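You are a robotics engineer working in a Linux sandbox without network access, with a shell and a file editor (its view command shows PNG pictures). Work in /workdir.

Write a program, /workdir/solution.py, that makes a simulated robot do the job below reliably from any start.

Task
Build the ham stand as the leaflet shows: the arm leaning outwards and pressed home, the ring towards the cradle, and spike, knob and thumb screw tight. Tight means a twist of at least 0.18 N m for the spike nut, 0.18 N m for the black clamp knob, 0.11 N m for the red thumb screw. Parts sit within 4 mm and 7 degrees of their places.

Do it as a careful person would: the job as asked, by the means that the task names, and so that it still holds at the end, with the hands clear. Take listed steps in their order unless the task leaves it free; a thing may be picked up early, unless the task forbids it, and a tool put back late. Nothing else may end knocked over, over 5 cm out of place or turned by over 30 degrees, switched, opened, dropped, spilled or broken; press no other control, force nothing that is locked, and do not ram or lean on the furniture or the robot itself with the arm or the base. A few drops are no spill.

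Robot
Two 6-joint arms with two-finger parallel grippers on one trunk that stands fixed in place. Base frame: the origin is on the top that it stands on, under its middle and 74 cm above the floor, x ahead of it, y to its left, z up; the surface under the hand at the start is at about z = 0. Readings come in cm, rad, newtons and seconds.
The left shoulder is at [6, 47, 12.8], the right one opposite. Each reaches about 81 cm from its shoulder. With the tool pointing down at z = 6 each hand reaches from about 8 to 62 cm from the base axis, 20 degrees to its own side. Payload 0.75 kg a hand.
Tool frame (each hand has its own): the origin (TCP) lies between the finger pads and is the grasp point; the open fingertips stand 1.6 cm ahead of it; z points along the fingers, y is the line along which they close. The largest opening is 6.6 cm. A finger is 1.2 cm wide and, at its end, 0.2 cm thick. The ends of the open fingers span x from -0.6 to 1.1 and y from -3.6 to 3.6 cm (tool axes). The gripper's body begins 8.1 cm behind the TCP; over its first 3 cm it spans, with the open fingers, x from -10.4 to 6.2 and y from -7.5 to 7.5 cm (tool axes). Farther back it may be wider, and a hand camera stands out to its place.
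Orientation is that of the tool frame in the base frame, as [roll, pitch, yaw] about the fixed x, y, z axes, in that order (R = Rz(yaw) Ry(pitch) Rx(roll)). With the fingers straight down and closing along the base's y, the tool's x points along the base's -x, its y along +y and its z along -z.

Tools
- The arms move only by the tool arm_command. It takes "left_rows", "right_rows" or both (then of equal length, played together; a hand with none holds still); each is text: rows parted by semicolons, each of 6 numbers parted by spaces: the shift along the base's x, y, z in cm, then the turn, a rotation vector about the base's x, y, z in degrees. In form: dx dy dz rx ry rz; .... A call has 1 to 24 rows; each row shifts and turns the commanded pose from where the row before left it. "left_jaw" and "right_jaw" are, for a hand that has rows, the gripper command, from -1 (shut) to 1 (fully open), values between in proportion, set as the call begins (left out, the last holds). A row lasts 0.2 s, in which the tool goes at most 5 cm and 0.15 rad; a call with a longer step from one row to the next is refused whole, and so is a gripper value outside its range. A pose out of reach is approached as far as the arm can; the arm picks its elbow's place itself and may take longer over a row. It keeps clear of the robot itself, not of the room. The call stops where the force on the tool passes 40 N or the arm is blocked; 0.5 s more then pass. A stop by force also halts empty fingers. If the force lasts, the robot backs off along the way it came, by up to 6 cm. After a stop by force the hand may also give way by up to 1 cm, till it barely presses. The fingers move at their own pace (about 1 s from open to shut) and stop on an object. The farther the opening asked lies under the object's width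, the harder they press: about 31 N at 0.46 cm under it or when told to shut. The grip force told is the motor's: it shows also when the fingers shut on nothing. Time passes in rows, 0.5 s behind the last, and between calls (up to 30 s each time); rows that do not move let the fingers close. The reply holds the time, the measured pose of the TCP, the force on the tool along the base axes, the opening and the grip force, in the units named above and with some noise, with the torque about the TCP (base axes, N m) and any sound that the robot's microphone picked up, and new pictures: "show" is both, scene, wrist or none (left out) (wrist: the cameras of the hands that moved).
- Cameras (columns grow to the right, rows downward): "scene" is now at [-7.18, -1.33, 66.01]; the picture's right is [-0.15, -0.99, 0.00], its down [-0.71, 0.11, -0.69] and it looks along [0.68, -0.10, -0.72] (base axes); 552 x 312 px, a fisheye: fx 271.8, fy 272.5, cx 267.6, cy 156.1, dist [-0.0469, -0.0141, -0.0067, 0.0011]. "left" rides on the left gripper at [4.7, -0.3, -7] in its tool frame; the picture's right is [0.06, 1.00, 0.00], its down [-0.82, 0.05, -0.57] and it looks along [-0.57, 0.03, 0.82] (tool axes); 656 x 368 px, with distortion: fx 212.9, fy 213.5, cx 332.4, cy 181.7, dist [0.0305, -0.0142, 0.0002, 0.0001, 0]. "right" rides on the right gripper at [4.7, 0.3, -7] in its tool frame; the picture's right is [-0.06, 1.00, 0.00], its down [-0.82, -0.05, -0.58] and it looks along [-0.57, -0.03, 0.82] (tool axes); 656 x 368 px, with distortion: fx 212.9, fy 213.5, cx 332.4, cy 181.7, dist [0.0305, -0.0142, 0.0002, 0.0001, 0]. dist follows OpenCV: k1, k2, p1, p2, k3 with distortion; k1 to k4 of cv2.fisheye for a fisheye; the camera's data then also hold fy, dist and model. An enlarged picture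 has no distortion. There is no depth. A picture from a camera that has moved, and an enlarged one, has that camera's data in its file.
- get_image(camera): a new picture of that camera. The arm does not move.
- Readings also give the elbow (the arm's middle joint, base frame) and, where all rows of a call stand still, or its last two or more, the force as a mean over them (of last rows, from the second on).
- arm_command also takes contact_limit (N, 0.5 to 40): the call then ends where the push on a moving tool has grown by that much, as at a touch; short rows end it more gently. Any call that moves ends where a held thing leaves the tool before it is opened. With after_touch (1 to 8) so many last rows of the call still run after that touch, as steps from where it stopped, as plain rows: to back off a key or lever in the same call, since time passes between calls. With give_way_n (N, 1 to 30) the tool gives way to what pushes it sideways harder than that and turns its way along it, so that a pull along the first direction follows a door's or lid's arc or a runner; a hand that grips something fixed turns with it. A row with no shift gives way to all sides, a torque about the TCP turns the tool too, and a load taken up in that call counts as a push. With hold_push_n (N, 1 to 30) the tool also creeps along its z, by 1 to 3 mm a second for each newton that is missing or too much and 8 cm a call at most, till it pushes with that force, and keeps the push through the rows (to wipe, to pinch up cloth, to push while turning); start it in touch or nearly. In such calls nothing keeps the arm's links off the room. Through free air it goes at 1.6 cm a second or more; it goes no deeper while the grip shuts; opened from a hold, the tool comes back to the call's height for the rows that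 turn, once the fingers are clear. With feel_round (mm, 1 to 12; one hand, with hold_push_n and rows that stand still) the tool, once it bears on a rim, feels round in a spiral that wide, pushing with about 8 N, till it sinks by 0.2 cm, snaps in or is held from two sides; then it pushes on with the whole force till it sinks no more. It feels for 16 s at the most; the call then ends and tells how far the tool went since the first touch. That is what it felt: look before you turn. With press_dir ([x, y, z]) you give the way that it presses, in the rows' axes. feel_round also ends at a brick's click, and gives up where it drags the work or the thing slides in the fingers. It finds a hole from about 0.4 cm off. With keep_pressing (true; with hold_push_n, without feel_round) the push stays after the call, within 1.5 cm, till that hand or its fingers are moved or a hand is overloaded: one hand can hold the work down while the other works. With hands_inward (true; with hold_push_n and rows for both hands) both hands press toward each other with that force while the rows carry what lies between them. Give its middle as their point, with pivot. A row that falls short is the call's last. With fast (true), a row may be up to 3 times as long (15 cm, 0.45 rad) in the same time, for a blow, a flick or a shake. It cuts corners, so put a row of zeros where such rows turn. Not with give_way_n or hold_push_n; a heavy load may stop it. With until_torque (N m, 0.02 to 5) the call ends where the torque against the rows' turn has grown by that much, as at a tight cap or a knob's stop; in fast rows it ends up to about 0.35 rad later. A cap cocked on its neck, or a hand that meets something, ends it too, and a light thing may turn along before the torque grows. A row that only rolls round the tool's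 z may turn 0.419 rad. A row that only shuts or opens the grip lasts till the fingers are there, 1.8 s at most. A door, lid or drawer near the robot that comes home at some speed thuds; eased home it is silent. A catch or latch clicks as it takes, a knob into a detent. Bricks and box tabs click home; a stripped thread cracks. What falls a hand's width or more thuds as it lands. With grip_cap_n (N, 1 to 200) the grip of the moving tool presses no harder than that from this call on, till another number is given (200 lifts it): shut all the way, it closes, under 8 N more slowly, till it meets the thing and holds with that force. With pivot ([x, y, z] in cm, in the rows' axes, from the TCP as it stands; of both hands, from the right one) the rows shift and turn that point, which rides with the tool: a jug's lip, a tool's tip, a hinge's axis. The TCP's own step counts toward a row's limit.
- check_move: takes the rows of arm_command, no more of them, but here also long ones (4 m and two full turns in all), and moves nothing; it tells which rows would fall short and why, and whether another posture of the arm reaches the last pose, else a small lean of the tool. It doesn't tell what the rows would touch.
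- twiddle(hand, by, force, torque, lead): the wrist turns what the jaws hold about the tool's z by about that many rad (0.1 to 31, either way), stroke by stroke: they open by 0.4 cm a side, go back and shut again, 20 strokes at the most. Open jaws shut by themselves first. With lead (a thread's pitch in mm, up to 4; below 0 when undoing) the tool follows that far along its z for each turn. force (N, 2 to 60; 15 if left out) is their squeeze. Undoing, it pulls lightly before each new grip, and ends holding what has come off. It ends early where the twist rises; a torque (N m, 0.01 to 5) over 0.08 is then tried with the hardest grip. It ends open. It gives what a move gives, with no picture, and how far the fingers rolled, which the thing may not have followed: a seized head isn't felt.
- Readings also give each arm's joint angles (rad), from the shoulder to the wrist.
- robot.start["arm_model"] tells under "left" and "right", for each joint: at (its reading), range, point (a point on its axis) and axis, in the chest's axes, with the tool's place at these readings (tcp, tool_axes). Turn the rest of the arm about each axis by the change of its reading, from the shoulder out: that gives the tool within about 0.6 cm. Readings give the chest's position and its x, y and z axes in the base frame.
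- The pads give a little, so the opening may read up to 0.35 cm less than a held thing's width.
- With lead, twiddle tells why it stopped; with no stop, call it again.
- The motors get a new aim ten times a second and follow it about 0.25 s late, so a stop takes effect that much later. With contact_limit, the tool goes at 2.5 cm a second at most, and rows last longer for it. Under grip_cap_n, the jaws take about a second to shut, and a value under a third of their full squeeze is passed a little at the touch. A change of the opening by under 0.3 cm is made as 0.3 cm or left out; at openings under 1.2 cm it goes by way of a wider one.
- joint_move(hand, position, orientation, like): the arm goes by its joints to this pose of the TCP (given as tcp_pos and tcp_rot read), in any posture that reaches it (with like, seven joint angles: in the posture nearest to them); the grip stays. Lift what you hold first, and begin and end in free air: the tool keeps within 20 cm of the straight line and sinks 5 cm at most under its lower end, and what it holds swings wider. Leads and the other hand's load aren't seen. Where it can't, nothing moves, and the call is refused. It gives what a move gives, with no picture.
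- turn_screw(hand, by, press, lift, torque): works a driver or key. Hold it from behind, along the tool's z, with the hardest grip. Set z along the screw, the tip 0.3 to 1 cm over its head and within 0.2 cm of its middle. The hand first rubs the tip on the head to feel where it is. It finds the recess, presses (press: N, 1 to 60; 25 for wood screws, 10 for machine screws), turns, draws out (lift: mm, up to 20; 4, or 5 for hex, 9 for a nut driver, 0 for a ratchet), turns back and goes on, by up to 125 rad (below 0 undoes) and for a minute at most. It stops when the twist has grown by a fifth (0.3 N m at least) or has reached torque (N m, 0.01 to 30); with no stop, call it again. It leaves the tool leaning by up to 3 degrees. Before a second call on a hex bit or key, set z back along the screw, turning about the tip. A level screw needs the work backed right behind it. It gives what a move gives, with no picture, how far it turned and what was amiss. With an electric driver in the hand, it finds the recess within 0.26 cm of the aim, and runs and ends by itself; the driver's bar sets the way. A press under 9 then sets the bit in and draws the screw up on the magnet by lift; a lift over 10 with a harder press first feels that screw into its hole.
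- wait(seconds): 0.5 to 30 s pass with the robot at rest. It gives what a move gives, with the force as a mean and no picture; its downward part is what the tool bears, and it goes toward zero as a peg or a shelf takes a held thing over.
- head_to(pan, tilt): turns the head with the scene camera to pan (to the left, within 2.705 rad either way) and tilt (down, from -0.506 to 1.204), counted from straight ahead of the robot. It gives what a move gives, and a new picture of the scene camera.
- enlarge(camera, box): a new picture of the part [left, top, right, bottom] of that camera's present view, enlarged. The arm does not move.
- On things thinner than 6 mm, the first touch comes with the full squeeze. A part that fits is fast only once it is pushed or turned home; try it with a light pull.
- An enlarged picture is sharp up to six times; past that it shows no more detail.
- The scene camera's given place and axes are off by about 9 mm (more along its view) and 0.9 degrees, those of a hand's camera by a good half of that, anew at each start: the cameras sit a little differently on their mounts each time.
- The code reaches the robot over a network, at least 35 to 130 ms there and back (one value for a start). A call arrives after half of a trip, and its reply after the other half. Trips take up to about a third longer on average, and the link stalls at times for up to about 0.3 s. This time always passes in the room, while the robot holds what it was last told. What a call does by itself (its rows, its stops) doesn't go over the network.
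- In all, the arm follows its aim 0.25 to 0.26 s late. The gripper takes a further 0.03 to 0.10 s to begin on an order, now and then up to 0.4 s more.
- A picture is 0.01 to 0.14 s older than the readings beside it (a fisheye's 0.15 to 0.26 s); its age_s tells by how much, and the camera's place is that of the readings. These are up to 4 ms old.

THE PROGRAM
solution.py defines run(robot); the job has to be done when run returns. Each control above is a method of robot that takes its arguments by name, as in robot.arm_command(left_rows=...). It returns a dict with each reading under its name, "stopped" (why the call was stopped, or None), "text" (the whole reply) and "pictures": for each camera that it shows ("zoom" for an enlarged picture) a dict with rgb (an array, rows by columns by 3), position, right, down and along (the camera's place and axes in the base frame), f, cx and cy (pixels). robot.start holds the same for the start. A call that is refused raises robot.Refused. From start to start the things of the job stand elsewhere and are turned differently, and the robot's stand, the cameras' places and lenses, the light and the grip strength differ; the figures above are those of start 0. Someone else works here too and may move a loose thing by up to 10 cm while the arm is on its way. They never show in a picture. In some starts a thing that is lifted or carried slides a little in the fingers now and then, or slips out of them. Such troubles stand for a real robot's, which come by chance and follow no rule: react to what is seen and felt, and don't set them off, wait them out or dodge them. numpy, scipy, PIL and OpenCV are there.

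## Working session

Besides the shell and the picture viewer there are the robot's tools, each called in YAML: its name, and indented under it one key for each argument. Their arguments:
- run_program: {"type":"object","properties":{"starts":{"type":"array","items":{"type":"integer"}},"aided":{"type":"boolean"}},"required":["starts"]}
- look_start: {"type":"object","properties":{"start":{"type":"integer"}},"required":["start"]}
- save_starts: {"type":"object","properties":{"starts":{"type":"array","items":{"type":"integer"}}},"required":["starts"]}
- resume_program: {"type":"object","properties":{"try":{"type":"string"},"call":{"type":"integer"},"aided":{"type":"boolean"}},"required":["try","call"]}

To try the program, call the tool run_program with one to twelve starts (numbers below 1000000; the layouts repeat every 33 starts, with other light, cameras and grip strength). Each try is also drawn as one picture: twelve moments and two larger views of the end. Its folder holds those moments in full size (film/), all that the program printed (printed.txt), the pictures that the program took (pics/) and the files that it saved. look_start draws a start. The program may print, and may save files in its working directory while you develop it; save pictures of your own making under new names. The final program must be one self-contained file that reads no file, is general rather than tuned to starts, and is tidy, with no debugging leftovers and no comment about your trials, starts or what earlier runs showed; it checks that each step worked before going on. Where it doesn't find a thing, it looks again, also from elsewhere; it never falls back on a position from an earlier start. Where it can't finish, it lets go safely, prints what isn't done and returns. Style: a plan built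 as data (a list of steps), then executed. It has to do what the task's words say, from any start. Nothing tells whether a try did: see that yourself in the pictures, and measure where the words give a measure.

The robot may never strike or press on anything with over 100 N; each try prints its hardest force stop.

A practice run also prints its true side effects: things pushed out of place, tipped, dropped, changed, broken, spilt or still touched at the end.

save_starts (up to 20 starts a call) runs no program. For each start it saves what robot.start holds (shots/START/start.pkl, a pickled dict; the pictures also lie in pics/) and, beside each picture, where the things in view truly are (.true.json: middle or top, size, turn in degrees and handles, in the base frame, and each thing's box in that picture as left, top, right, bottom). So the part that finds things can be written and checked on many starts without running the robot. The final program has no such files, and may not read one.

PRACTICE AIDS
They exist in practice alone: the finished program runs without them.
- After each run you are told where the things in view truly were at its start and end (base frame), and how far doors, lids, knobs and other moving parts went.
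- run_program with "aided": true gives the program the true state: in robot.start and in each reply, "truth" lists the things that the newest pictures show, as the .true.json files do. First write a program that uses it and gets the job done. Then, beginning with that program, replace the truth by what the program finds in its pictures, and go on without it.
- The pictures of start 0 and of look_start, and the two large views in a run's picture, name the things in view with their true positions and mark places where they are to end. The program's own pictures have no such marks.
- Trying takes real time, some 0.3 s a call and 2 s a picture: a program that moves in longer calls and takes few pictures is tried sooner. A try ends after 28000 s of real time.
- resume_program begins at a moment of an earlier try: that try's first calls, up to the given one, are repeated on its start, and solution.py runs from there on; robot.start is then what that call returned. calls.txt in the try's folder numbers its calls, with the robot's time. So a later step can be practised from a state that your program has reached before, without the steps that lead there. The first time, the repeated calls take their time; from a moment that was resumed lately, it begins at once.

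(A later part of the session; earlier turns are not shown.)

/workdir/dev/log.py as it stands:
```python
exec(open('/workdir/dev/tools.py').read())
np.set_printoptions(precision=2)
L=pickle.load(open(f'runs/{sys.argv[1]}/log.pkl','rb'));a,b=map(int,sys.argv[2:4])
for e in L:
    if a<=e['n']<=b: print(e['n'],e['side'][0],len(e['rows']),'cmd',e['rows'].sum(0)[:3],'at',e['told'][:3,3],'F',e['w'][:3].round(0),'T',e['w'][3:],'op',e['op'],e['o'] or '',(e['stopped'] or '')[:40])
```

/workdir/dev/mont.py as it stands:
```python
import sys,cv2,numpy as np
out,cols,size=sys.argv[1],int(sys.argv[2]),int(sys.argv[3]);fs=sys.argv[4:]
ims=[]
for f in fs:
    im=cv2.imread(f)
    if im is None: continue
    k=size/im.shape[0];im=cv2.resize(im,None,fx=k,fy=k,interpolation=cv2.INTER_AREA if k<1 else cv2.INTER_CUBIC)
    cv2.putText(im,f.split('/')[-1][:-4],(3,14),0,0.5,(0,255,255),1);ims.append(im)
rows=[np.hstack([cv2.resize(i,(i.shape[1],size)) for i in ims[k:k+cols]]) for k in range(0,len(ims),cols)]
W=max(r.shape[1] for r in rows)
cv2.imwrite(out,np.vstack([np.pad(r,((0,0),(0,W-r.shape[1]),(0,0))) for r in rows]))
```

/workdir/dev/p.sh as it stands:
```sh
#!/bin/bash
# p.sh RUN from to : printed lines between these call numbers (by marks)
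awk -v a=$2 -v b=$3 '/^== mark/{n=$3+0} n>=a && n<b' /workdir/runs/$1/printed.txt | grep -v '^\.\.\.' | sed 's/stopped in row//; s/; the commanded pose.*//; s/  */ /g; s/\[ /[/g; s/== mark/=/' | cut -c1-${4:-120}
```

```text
truly, at the start (base frame, cm): slate stand base middle [36.0, -5.0, 3.3], turned -90.0 degrees; steel drip dish middle [41.0, 25.1, 1.0], turned -68.0 degrees; black spacer middle [60.3, 38.1, 1.0], turned 122.0 degrees; steel ham cradle middle [25.5, 29.4, 2.1], turned -175.0 degrees; hoof ring middle [26.3, -36.5, 4.3], turned -10.0 degrees; thick brass washer middle [58.0, -31.8, 0.5], turned 26.0 degrees; spike nut middle [54.8, 24.0, 1.3], turned 173.0 degrees; wooden stand arm middle [39.6, -53.8, 1.7], turned -111.0 degrees; black clamp knob middle [11.9, -16.9, 1.4], turned -111.0 degrees; red thumb screw middle [38.8, -43.0, 0.9], turned -158.0 degrees; leaflet middle [59.0, -6.7, 13.3], turned -91.0 degrees; small parts holder middle [44.8, -33.2, 1.2], turned -178.0 degrees
truly, at the end (base frame, cm): slate stand base middle [36.0, -5.0, 3.3], turned -90.0 degrees; steel drip dish middle [36.0, 6.0, 3.3], turned -105.0 degrees; black spacer middle [35.9, 6.0, 3.7], turned -162.0 degrees; steel ham cradle middle [36.0, 6.0, 6.8], turned -90.0 degrees; hoof ring middle [36.0, -18.5, 21.1], turned -91.0 degrees; thick brass washer middle [35.9, -21.1, 18.1], turned -25.0 degrees; spike nut middle [36.0, 6.0, 7.5], turned 149.0 degrees; wooden stand arm middle [36.0, -19.6, 10.9], turned -90.0 degrees; black clamp knob middle [36.0, -21.0, 19.9], turned -61.0 degrees; red thumb screw middle [36.1, -15.5, 25.6], turned -18.0 degrees; small parts holder middle [44.8, -33.2, 1.2], turned -178.0 degrees
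                                                                                                                                                                                                                                                                                                                                                                                                                                                                                                                                                                                                                                                                                                                                                                                                                                                                                                                                                                                                                                                                                                                                                                                                                                                                                                                                                                                                                                                                                                                                                                                                                                                                                                                                                                                                                                                                                                                                                                                                                                                                                                                                                                                                                                                                                                                                                                                                                                                                                           
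calls 782 real 2297 s | 66:DROP dish | 115:DROP spacer | 162:DROP cradle | 205:DROP nut | 382:DROP ring

start 990007: the program ran to its end; ended at 668 s after 325 calls; force stops 0; side effects: none; picture: runs/032_start990007/film.png
truly, at the start (base frame, cm): slate stand base middle [36.0, -15.0, 3.3], turned -90.0 degrees; steel drip dish middle [30.5, 15.9, 1.0], turned 59.0 degrees; black spacer middle [48.6, 35.4, 1.0], turned -63.0 degrees; steel ham cradle middle [14.4, 20.2, 2.1], turned -136.0 degrees; hoof ring middle [16.8, -31.3, 4.3], turned 120.0 degrees; thick brass washer middle [27.0, -50.8, 0.5], turned 33.0 degrees; spike nut middle [49.8, 16.0, 1.3], turned 106.0 degrees; wooden stand arm middle [32.4, -60.1, 1.7], turned -92.0 degrees; black clamp knob middle [51.7, -20.7, 1.4], turned -175.0 degrees; red thumb screw middle [48.3, -55.6, 0.9], turned -2.0 degrees; small parts holder middle [44.5, -45.0, 1.2], turned -180.0 degrees; leaflet middle [65.6, -21.9, 13.3], turned -91.0 degrees
truly, at the end (base frame, cm): slate stand base middle [36.0, -15.0, 3.3], turned -90.0 degrees; steel drip dish middle [36.0, -4.1, 3.3], turned 96.0 degrees; black spacer middle [36.0, -4.1, 3.7], turned 80.0 degrees; steel ham cradle middle [36.0, -4.0, 6.8], turned 90.0 degrees; hoof ring middle [16.8, -31.3, 4.3], turned 120.0 degrees; thick brass washer middle [27.0, -50.8, 0.5], turned 33.0 degrees; spike nut middle [51.6, 16.1, 0.9], turned -53.0 degrees; wooden stand arm middle [32.4, -60.1, 1.7], turned -92.0 degrees; black clamp knob middle [51.7, -20.7, 1.4], turned -175.0 degrees; red thumb screw middle [48.3, -55.6, 0.9], turned -2.0 degrees; small parts holder middle [44.5, -45.0, 1.2], turned -180.0 degrees; leaflet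 middle [65.6, -21.9, 13.3], turned -91.0 degrees
                                                                                                                                                                                                                                                                                                                                                                                                                                                                                                                                                                                                                                                                                                                                                                                                                                                                                                                                                                                                                                                                                                                                                                                                                                                                                                                                                                                                                                                                                                                                                                                                                                                                                                                                                                                                                                                                                                                                                                                                                                                                                                                                                                                            
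calls 325 real 1415 s | GAVE UP at ('fit', 'nut') | 60:DROP dish | 104:DROP spacer | 189:DROP nut | 195:nut is not where it should be | 218:nut is not where it should be | 234:no hand can bring nut to its place | 241:nut is not where it should be | 261:nut is not where it should be | 281:nut is not where it should be | 303:nut is not where it should be | 325:nut is not where it should be

start 990014: the program ran to its end; ended at 1457 s after 826 calls; force stops 0; side effects: none; picture: runs/032_start990014/film.png
truly, at the start (base frame, cm): slate stand base middle [28.8, -6.0, 3.3], turned -25.0 degrees; steel drip dish middle [45.5, 16.8, 1.0], turned -82.0 degrees; black spacer middle [15.8, 32.5, 1.0], turned -10.0 degrees; steel ham cradle middle [25.3, 19.4, 2.1], turned -144.0 degrees; hoof ring middle [18.3, -26.8, 4.3], turned -170.0 degrees; thick brass washer middle [34.5, -29.9, 0.5], turned -60.0 degrees; spike nut middle [43.4, 40.7, 1.3], turned 61.0 degrees; wooden stand arm middle [45.7, -54.4, 1.7], turned 82.0 degrees; black clamp knob middle [30.6, -24.4, 1.4], turned 163.0 degrees; red thumb screw middle [45.9, -25.4, 0.9], turned -24.0 degrees; small parts holder middle [44.5, -35.0, 1.2], turned 180.0 degrees; leaflet middle [65.7, -10.9, 13.3], turned -95.0 degrees
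truly, at the end (base frame, cm): slate stand base middle [27.1, -9.9, 3.3], turned -37.0 degrees; steel drip dish middle [18.5, -3.2, 3.3], turned -119.0 degrees; black spacer middle [18.5, -3.2, 3.7], turned -32.0 degrees; steel ham cradle middle [18.4, -3.2, 6.8], turned 142.0 degrees; hoof ring middle [37.8, -18.1, 21.1], turned -38.0 degrees; thick brass washer middle [39.8, -19.7, 18.1], turned 178.0 degrees; spike nut middle [18.4, -3.2, 7.5], turned -29.0 degrees; wooden stand arm middle [38.7, -18.8, 10.9], turned -38.0 degrees; black clamp knob middle [39.9, -19.6, 19.9], turned -46.0 degrees; red thumb screw middle [35.5, -16.3, 25.6], turned 147.0 degrees; small parts holder middle [44.5, -35.0, 1.2], turned 180.0 degrees
                                                                                                                                                                                                                                                                                                                                                                                                                                                                                                                                                                                                                                                                                                                                                                                                                                                                                                                                                                                                                                                                                                                                                                                                                                                                                                                                                                                                                                                                                                                                                                                                                                                                                                                      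                                                                                                                                                                                                                                                                                                                                                                                                                                                                                                                                                                                                                                                                                                                                  
calls 826 real 2460 s | 60:DROP washer | 67:knob is not where it should be | 129:DROP dish | 200:DROP cradle | 246:DROP nut | 380:DROP arm

start 990015: the program ran to its end; ended at 801 s after 296 calls; force stops 0; side effects: none; picture: runs/032_start990015/film.png
truly, at the start (base frame, cm): slate stand base middle [36.0, -5.0, 3.3], turned -90.0 degrees; steel drip dish middle [49.9, 21.7, 1.0], turned -98.0 degrees; black spacer middle [23.2, 2.9, 1.0], turned -64.0 degrees; steel ham cradle middle [16.3, 21.7, 2.1], turned 77.0 degrees; hoof ring middle [14.5, -16.5, 4.3], turned 81.0 degrees; thick brass washer middle [50.5, -5.5, 0.5], turned -171.0 degrees; spike nut middle [25.0, 34.7, 1.3], turned 117.0 degrees; wooden stand arm middle [13.0, -31.4, 1.7], turned -106.0 degrees; black clamp knob middle [29.8, -39.4, 1.4], turned 46.0 degrees; red thumb screw middle [36.6, -47.6, 0.9], turned 154.0 degrees; leaflet middle [65.1, -7.3, 13.3], turned -91.0 degrees; small parts holder middle [44.5, -35.0, 1.2], turned 180.0 degrees
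truly, at the end (base frame, cm): slate stand base middle [36.0, -5.0, 3.3], turned -90.0 degrees; steel drip dish middle [35.9, 6.0, 3.3], turned -127.0 degrees; black spacer middle [30.5, 2.1, 4.4], turned -56.0 degrees; steel ham cradle middle [16.3, 21.7, 2.1], turned 77.0 degrees; hoof ring middle [14.5, -16.5, 4.3], turned 81.0 degrees; thick brass washer middle [17.9, -6.0, 0.5], turned -155.0 degrees; spike nut middle [25.0, 34.7, 1.3], turned 117.0 degrees; wooden stand arm middle [13.0, -31.4, 1.7], turned -106.0 degrees; black clamp knob middle [29.8, -39.4, 1.4], turned 46.0 degrees; red thumb screw middle [36.6, -47.6, 0.9], turned 154.0 degrees; leaflet middle [65.1, -7.3, 13.3], turned -91.0 degrees; small parts holder middle [44.5, -35.0, 1.2], turned 180.0 degrees
                                                                                                                                                                                                                                                                                                                                                                                                                                                                                                                                                                                                                                                                                                                                                                                                                                                                                                                                                                                                                                                                                                                                                                                                                                                                                                                                                                                                                                                                                                                                                                                                                                                                      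                                                                                                                                                                                                                                                                                                                                                                                                                                                                                      
calls 296 real 1720 s | GAVE UP at ('fit', 'spacer') | 120:DROP spacer | 137:spacer is not where it should be | 143:spacer is not where it should be | 237:spacer is nowhere to be seen | 244:spacer is not where it should be | 251:spacer is not where it should be | 259:spacer is not where it should be | 270:spacer is not where it should be | 291:spacer is not where it should be | 296:no hand can bring spacer to its place
```

```bash
cd /workdir; dev/p.sh 032_start76 245 300 130 | tail -22 | head -14; python dev/log.py 032_start76 262 265 | cut -c1-170; dev/p.sh 032_start83 735 772 130 | head -30;  dev/p.sh 032_start88 800 885 130 | grep -v WARY | grep -v felt | head -36
```

```text
arm plan r(20,-39 t25) r(h 45,-27 t66) r(h 46,-26 t31) r(b 14, 13 t30) 2s
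fit: the right hand has no free way
= 265: begin fit arm
arm plan r(21,-43 t50) r(h 44,-26 t43) r(h 46,-26 t31) r(b 14, 13 t30) 2s
fit: the right hand has no free way
= 265: begin fit arm
arm plan r(20,-40 t35) r(h 45,-27 t56) r(h 46,-26 t31) r(b 14, 13 t30) 2s
fit: the right hand has no free way
= 265: begin fit arm
arm plan r(21,-43 t50) r(h 44,-26 t43) r(h 46,-26 t31) r(b 14, 13 t30) 2s
fit: the right hand has no free way
= 265: begin fit arm
arm plan r(21,-43 t50) r(h 44,-26 t43) r(h 46,-26 t31) r(b 14, 13 t30) 2s
fit: the right hand has no free way
262 r 1 cmd [-0.    0.16  0.01] at [ 23.06 -43.67   3.78] F [-1.  1. -5.] T [-0.27 -0.08 -0.02] op 4.65 {'hop': array([ 0.6, -0.6, -0. ])} 
264 r 2 cmd [-0.84  1.32 -1.3 ] at [ 22.71 -42.85   3.13] F [ 1. -2.  4.] T [0.22 0.2  0.16] op 4.65  
= 743: pick screw
screw plan r(r 36, 17 t62) 0s
 #119 right screw sup 0.63 surp 0.7 d [0.01 -0. -0.06] [0.4 -0.4 -0.1]
 #119 right screw WARY sup 0.75 surp 1.6 d [0.45 0.88 0.08] [16.7 -8.3 -1.2]
 #119 right ring sup 0.76 surp 1.0 d [-0.04 -0.13 0.06] [-0. 0. -0.1]
 #119 right knob sup 0.84 surp 0.5 d [0.06 0.09 -0.05] [-0. 0.1 -0. ]
screw plan r(h 40,-24 t44) r(h 40,-24 t65) r(r 36, 17 t65) 3s
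 #120 right screw sup 0.64 surp 0.7 d [-0.01 0.04 0.05] [0.1 0.4 0.1]
 #120 right screw WARY sup 0.71 surp 1.7 d [-0.12 0.51 0.1 ] [9.7 3.2 -5.4]
 #120 right holder sup 0.83 surp 1.3 d [-0.15 0.07 0.03] [0.1 0.3 -0.1]
 screw through gate 1.87 [-0.06 -0.09 1.66] axis [0.2 0.1] yaw -179.7 F [-3.4, -3.5, 9.1] op 3.29
 STOPPED 3 (right hand): it sank and bears again, or is held from two sides
 screw felt [0.3 0.81 0.84] axis [0.7 -1.7] yaw -179.9 F [0.0, -0.6, 1.1] op 3.29
 screw down [-0.24 0.42 0.79] axis [0.3 -1. ] yaw -179.5 F [-10.3, -10.9, 18.6] op 3.29
fit: the screw does not go onto the holder
= 760: begin fit screw
screw plan r(h 40,-24 t44) r(h 40,-24 t65) r(r 36, 17 t65) 3s
 #121 right screw sup 0.67 surp 0.7 d [-0.09 0.07 0.05] [1.2 1.3 -0.1]
 #121 right holder sup 0.84 surp 3.7 d [0.02 0.46 0.04] [0.1 -0. -0.7]
 #121 right holder WARY sup 0.85 surp 0.7 d [0.02 0.47 0.05] [0.1 0.1 -0.9]
 screw through gate 1.87 [-0.05 -0.04 1.66] axis [0. -0.1] yaw -179.8 F [0.1, 2.4, 8.4] op 3.29
 STOPPED 3 (right hand): it sank and bears again, or is held from two sides
 screw felt [0.21 0.8 0.8 ] axis [0.8 -0.8] yaw -179.5 F [-1.7, -1.5, 0.1] op 3.29
 screw down [-0.12 0.49 0.75] axis [0.2 -1.1] yaw -179.7 F [-8.5, -11.3, 16.4] op 3.29
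fit: the screw does not go onto the holder
= 770: begin fit screw
screw plan r(h 40,-24 t45) r(h 40,-23 t70) r(r 36, 16 t70) 3s
 #122 right screw sup 0.69 surp 0.5 d [-0.06 0.11 -0.02] [1.6 0.9 -0.2]
 #122 right screw WARY sup 0.75 surp 0.6 d [-0.17 0.3 0.01] [4. 2.7 -1.4]
 #122 right holder sup 0.76 surp 2.6 d [-0.04 0.36 0. ] [-0.1 0. -0.5]
= 811: pick screw
screw plan r(r 36, 16 t63) 0s
 #128 right screw sup 0.60 surp 1.5 d [0.04 0.09 -0.01] [2.8 -1.2 -0.8]
 #128 right ring sup 0.73 surp 1.2 d [-0.19 -0.03 -0.01] [-0.2 -0.1 0. ]
screw plan r(h 40,-24 t50) r(h 40,-24 t65) r(r 36, 16 t65) 4s
 #129 right screw sup 0.65 surp 1.0 d [-0.04 0.01 0.01] [-0.2 -0.1 0.3]
 #129 right holder sup 0.89 surp 0.8 d [0.01 -0.04 0.07] [-0.1 -0.2 -0.2]
 screw through gate 1.87 [0.02 0.07 1.75] axis [0.1 -0.5] yaw -179.9 F [-0.3, 1.7, 10.3] op 3.27
 STOPPED 3 (right hand): it sank and bears again, or is held from two sides
 screw down [-0.15 0.14 0.62] axis [0.3 -0.6] yaw -179.6 F [-9.8, -9.6, 13.9] op 3.27
fit: the screw does not go onto the holder
= 826: begin fit screw
screw plan r(h 40,-24 t50) r(h 40,-24 t60) r(r 36, 16 t60) 3s
 #130 right screw sup 0.68 surp 0.6 d [0.02 -0.01 -0.02] [-0.4 0.1 0.1]
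 #130 right holder sup 0.89 surp 2.8 d [0.05 0.31 -0.02] [0. -0.1 -0.6]
 screw through gate 1.87 [-0.02 0.09 1.74] axis [0.2 -0.4] yaw 179.9 F [-2.3, -1.8, 8.8] op 3.27
 STOPPED 3 (right hand): it sank and bears again, or is held from two sides
 screw down [-0.17 0.05 0.58] axis [0.2 -0.4] yaw -179.7 F [-10.0, -9.1, 15.8] op 3.27
fit: the screw does not go onto the holder
= 838: begin fit screw
screw plan r(h 40,-24 t50) r(h 40,-24 t65) r(r 36, 16 t65) 3s
 #131 right screw sup 0.69 surp 1.8 d [-0.02 0.09 -0.2 ] [2.2 0.5 -2.5]
 #131 right holder sup 0.90 surp 4.0 d [-0.07 0.35 0.03] [0. -0.1 -1. ]
 screw through gate 1.87 [-0.02 0.03 1.77] axis [0.2 -0.3] yaw -179.8 F [-1.3, 3.4, 11.6] op 3.27
 STOPPED 3 (right hand): it sank and bears again, or is held from two sides
 screw down [-0.11 0.16 0.39] axis [0.1 -0.7] yaw -179.6 F [-9.5, -10.2, 11.2] op 3.27
fit: the screw does not go onto the holder
screw plan r(h 40,-23 t52) r(h 40,-23 t55) r(30,-22 t48) 3s
 #132 right screw sup 0.68 surp 1.3 d [0.04 -0.06 -0.03] [-0.1 0.2 -2.5]
 #132 right holder sup 0.88 surp 1.7 d [-0.06 0.22 -0.01] [-0. -0. -0.4]
 screw through gate 1.87 [0.06 0.09 1.72] axis [0. -0.1] yaw -179.9 F [-5.5, -5.8, 8.7] op 3.27
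 STOPPED 3 (right hand): it sank and bears again, or is held from two sides
 screw down [-0.05 0.4 0.35] axis [0.1 -1. ] yaw -179.9 F [-7.4, -11.3, 10.7] op 3.27
recover: the screw does not go onto the holder
= 859: begin fit screw
screw plan r(h 40,-23 t52) r(h 40,-23 t60) r(r 36, 16 t60) 3s
```

```bash
cd /workdir && python dev/mont.py tmp/m.png 3 300 runs/032_start83/v1{17,18,19,20}.jpg runs/032_start88/v1{27,29}.jpg; dev/p.sh 032_start83 725 743 130 | tail -8;  dev/p.sh 032_start76 245 300 130 | grep -B8 'no way there'
```

```text
= 733: let_go screw
screw plan r(38,-40 t38) r(r 36, 16 t65) 1s
 #116 right screw sup 0.79 surp 1.7 d [-0.13 0.01 -0.16] [-0.4 0.1 -0.2]
 #117 right screw sup 0.74 surp 2.0 d [-0.01 -0.01 -0.08] [-0.4 -1.3 -0.1]
 #118 right screw sup 0.66 surp 1.1 d [0.03 0.02 -0.08] [-1.3 -3. -0.3]
= 255: begin fit arm
arm plan r(21,-43 t50) r(h 44,-26 t43) r(h 46,-26 t31) r(b 14, 13 t30) 2s
 #41 right arm sup 0.68 surp 1.4 d [0.19 -0.03 0.08] [0.4 0.4 -0.2]
 #41 right arm WARY sup 0.71 surp 1.3 d [0.22 -0.01 0.22] [1.1 0.8 -0.4]
 #42 right arm sup 0.69 surp 1.4 d [-0.03 0.04 0.03] [0.2 0.4 -0.2]
fit: it found no way there; nothing moved
--
fit: the right hand has no free way
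= 265: begin fit arm
arm plan r(21,-43 t50) r(h 44,-26 t43) r(h 46,-26 t31) r(b 14, 13 t30) 2s
fit: the right hand has no free way
= 265: begin fit arm
arm plan r(21,-43 t50) r(h 44,-26 t43) r(h 46,-26 t31) r(b 14, 13 t30) 2s
fit: the right hand has no free way
 
calls 265 real 1252 s | GAVE UP at ('fit', 'arm') | 265:it found no way there; nothing moved | 265:right hand has no free way | 26
```

View /workdir/tmp/m.png

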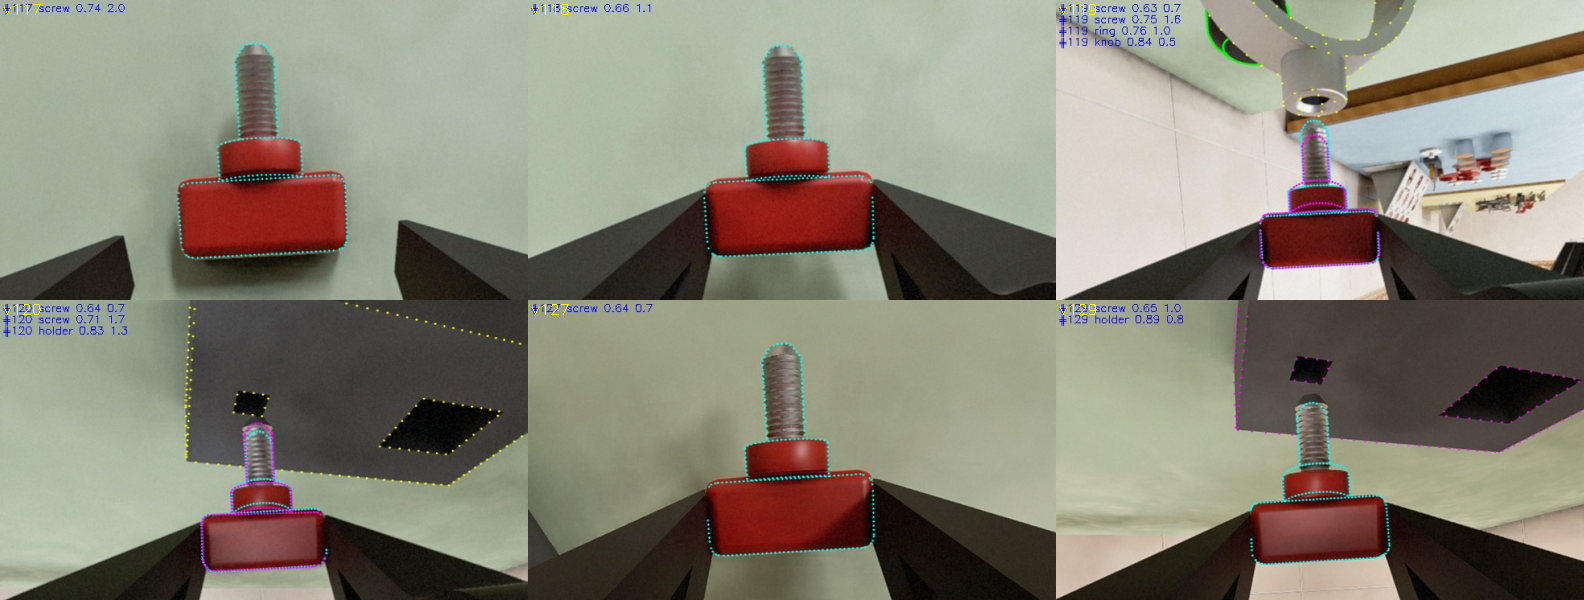

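```bash
cd /workdir && wc -l src/*.py && cat src/60_hand.py
```

```text
    77 src/10_geometry.py
   111 src/20_mesh.py
   165 src/30_view.py
    65 src/40_belief.py
    94 src/45_kinematics.py
   235 src/50_parts.py
   256 src/55_world.py
   191 src/60_hand.py
   120 src/65_eyes.py
   157 src/70_survey.py
   291 src/75_planner.py
   136 src/80_looker.py
   441 src/85_worker.py
    70 src/90_plan.py
  2409 total


# ---------------------------------------------------------------- moving a hand

LEVERS = np.array([40, 40, 35, 20, 20, 5])      # about how far each joint is from what it moves


def loads(side, joints):
    """The lever with which the hand's weight acts on each joint."""
    links = frames(side, joints)
    hand = (links[5] @ [0, 0, -12, 1])[..., :3]
    return np.stack([np.sum(np.cross(Z, hand - link[..., :3, 3]) * (link[..., :3, :3] @ axis), axis=-1)
                     for link, axis in zip(links, JOINT_AXES)], axis=-1)


def dead_band(side, joints):
    """How far friction lets each joint trail its aim."""
    return ([1.6, 0, 7.8, 3.4, 3.6, 1.7] + np.abs(loads(side, joints)) * [0, 0.285, 0, 0, 0, 0]) / 1000


def sag(side, joints):
    """How far weight draws each joint beyond what its motor is told."""
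    return loads(side, joints) * [0, 0.42, 0.15, 0.87, 0.74, 0] / 1000


class Hand:
    """Moves one arm. Joint values are as the robot reads them; tool poses are the true ones."""

    def __init__(self, robot, world, side, pair):
        self.robot, self.world, self.side, self.pair = robot, world, side, pair
        self.read(robot.start)
        self.aim = self.joints      # what the motors are told
        self.goal = self.joints     # where that is meant to bring them
        self.bias = np.zeros(6)     # what an aim that is set outright has been found to lack
        self.before, self.heading = self.joints, np.zeros((1, 6))

    def read(self, reply):
        self.reply = reply
        self.told = pose(reply[self.side + '_tcp_pos'],
                         Rotation.from_euler('xyz', reply[self.side + '_tcp_rot']).as_matrix())
        joints = joints_for(self.side, self.told)
        way = np.abs(joints - self.world.joints.get(self.side, joints)) @ LEVERS
        self.world.belief.fade(self.side + ' play', np.exp(-way / 150), PLAY)
        self.world.joints[self.side] = self.joints = joints
        self.world.openings[self.side] = self.opening = reply[self.side + '_opening']

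    @property
    def tool(self):
        return self.world.place(self.side)

    def twist(self):
        """The torque with which the hand turns a thing clockwise."""
        return -self.told[:3, 2] @ self.reply[self.side + '_ft_torque']

    def joints_to(self, tools):
        """The readings at which the true tool has these poses."""
        ideal = joints = joints_for(self.side, np.array([self.leant(tool) for tool in tools]))
        for _ in range(4):
            reached = joints_for(self.side, self.world.belief.locate(arm_chain(self.side, joints)))
            joints = joints + wrap(ideal - reached)
            joints[..., 2] = np.maximum(joints[..., 2], 0.12)
        return joints

    def send(self, rows, opening=None, **options):
        """One call with these twists as its rows. Returns why the robot stopped, if it did."""
        if opening is not None:
            options[self.side + '_jaw'] = float(np.clip(2 * opening / WIDEST - 1, -1, 1))
        options[self.side + '_rows'] = '; '.join(
            ' '.join(f'{value:.4f}' for value in row / np.repeat([1, DEG], 3)) for row in rows)
        return self.heed(self.robot.arm_command(**options), 'hold_push_n' in options)

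    def heed(self, reply, yielded=False):
        for hand in self.pair.values():
            hand.read(reply)
            if reply['stopped'] or hand is self and yielded:
                hand.aim = hand.goal = hand.joints
        held = self.world.held_by(self.side)
        if held and 'left the tool' in (reply['stopped'] or ''):
            self.world.forget(held)
            raise Trouble(f'the {held} has slipped out of the fingers')
        return reply['stopped']

    def command(self, aims, **options):
        """Moves the motors' aim through these joint values."""
        aims = subdivide(self.side, [self.aim, *aims], 4.6, 0.42 if options.get('fast') else 0.145)
        tools = frames(self.side, aims - sag(self.side, aims))[5]
        rows = [gap(b, a) for a, b in zip(tools, tools[1:])]
        for first in range(0, len(rows), 24):
            if self.send(rows[first:first + 24], **options):
                return self.reply['stopped']
        self.aim = aims[-1]
        return None

    def drive(self, path, **options):
        """Goes along joint values with each joint's aim one dead band ahead of it."""
        rates = np.diff(path, axis=0, prepend=[self.goal])
        self.before, self.heading = self.joints, np.clip(rates * LEVERS / 0.01, -1, 1)
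        self.goal = path[-1]
        return self.command(path + dead_band(self.side, path) * self.heading, **options)

    def tally(self):
        """After a free move: works out from the readings where the aim has got to."""
        way, band = np.sign(self.heading[-1]), dead_band(self.side, self.joints)
        self.aim = np.where((self.joints - self.before) * way > 0.001, self.joints + band * way,
                            np.clip(self.aim, self.joints - band, self.joints + band))
        self.goal = self.joints

    def follow(self, corners, **options):
        """Goes through free air, in stretches after each of which the drift is taken out."""
        path = subdivide(self.side, [self.goal, *corners], 3.3, 0.35 if options.get('fast') else 0.13)[1:]
        for stretch in np.split(path, [cut for cut in range(len(path) - 3, 1, -16)][::-1]):
            stopped = self.drive(stretch, **options) if len(stretch) else None
            if stopped:
                raise Bump(self.side, stopped)
            self.tally()

    def leant(self, tool):
        """A tool pose, leant towards the shoulder as far as it takes to bring it within reach."""
        origin = self.world.belief.locate([pose(shoulder(self.side)), self.side + ' foot'])[:3, 3]
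        for _ in range(50):
            wrist = apply(tool, -WRIST * Z)
            if np.linalg.norm(wrist - origin) < UPPER_ARM + FOREARM - 0.4:
                return tool
            tool = nudge(tool, np.r_[0, 0, 0, 0.01 * unit(np.cross(wrist - tool[:3, 3], origin - wrist))])
        raise Trouble(f'the {self.side} hand cannot reach so far')

    def line(self, tool, step):
        """The joints along a straight line to a tool pose."""
        start = self.world.belief.locate(arm_chain(self.side, self.goal))
        twist = gap(tool, start)
        count = int(max(np.linalg.norm(twist[:3]) / step, np.linalg.norm(twist[3:]) / 0.1)) + 1
        path = self.joints_to([nudge(start, twist * share) for share in np.linspace(0, 1, count + 1)[1:]])
        if np.abs(np.diff(path, axis=0, prepend=[self.goal])).max() > 0.7:
            raise Trouble(f'the {self.side} hand cannot follow a straight line here')
        return path

    def slide(self, tool, **options):
        self.follow(self.line(tool, 1.5), **options)

    def push(self, tool, step=0.5, **options):
        """Aims at a tool pose that it may be kept from reaching."""
        return self.drive(self.line(tool, step), **options)

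    def hop(self, joints):
        """A short move through free air. It sets the motors' aim outright, which is truer than shifting it."""
        way = np.sign(joints - self.joints) * (np.abs(joints - self.joints) * LEVERS > 0.03)
        aim = joints + dead_band(self.side, joints) * way
        told = frames(self.side, aim + self.bias - sag(self.side, aim))[5]
        stopped = self.heed(self.robot.joint_move(
            hand=self.side, position=told[:3, 3].tolist(), like=self.reply[self.side + '_joint angles'],
            orientation=Rotation.from_matrix(told[:3, :3]).as_euler('xyz').tolist()))
        if stopped:
            raise Bump(self.side, stopped)
        lack = 0.4 * np.clip(joints - self.joints, -0.012, 0.012) * np.abs(way)
        self.bias, self.aim, self.goal = np.clip(self.bias + lack, -0.015, 0.015), aim - lack, self.joints

    def settle(self, tool, point=None, within=0.08, tries=5):
        """Corrects until a point that rides with the tool is where it would be at this tool pose."""
        point = tool[:3, 3] if point is None else point
        for _ in range(tries):
            miss = apply(self.tool @ inv(tool), point) - point
            if np.all(np.abs(miss) < within) and np.linalg.norm(gap(tool, self.tool)[3:]) < 1.0 * DEG:
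                break
            path = self.line(tool, 1.5)
            if len(path) == 1 and leeway(path[0]) > -0.02:
                self.hop(path[0])
            else:
                self.follow(path)

    def jaw(self, opening, **options):
        """Opens or shuts the fingers. A stop by force halts them, so they are told again."""
        for _ in range(3):
            if not self.send([np.zeros(6)], opening, **options):
                return

    def space(self, ignore=(), opening=None):
        held = self.world.held_by(self.side)
        load = apply(self.world.belief.poses[held], KINDS[held].cloud) if held else np.zeros((0, 3))
        return Space(self.side, [TABLE] + self.world.obstacles(self.side, ignore), opening or self.opening, load)

    def travel(self, tool, opening=None, margin=1.5):
        """Goes to a tool pose by a free way. The fingers take the new opening as soon as there is room for it."""
        start, goal = joints_for(self.side, self.tool), joints_for(self.side, tool)
        wide, final = self.space(opening=max(self.opening, opening or 0)), self.space(opening=opening)
        path = subdivide(self.side, [start, *wide.route(start, goal, margin, self.world.wary)], 3.0, 0.12)
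        clear = next((index for index, joints in enumerate(path) if not opening or final.room(joints) > 0.8), len(path) - 1)
        path = self.joints_to(frames(self.side, path)[5])
        self.follow(path[1:clear + 1])
        self.follow(path[clear + 1:], opening=opening)
        if opening and abs(self.opening - opening) > 0.35:
            self.jaw(opening)
```

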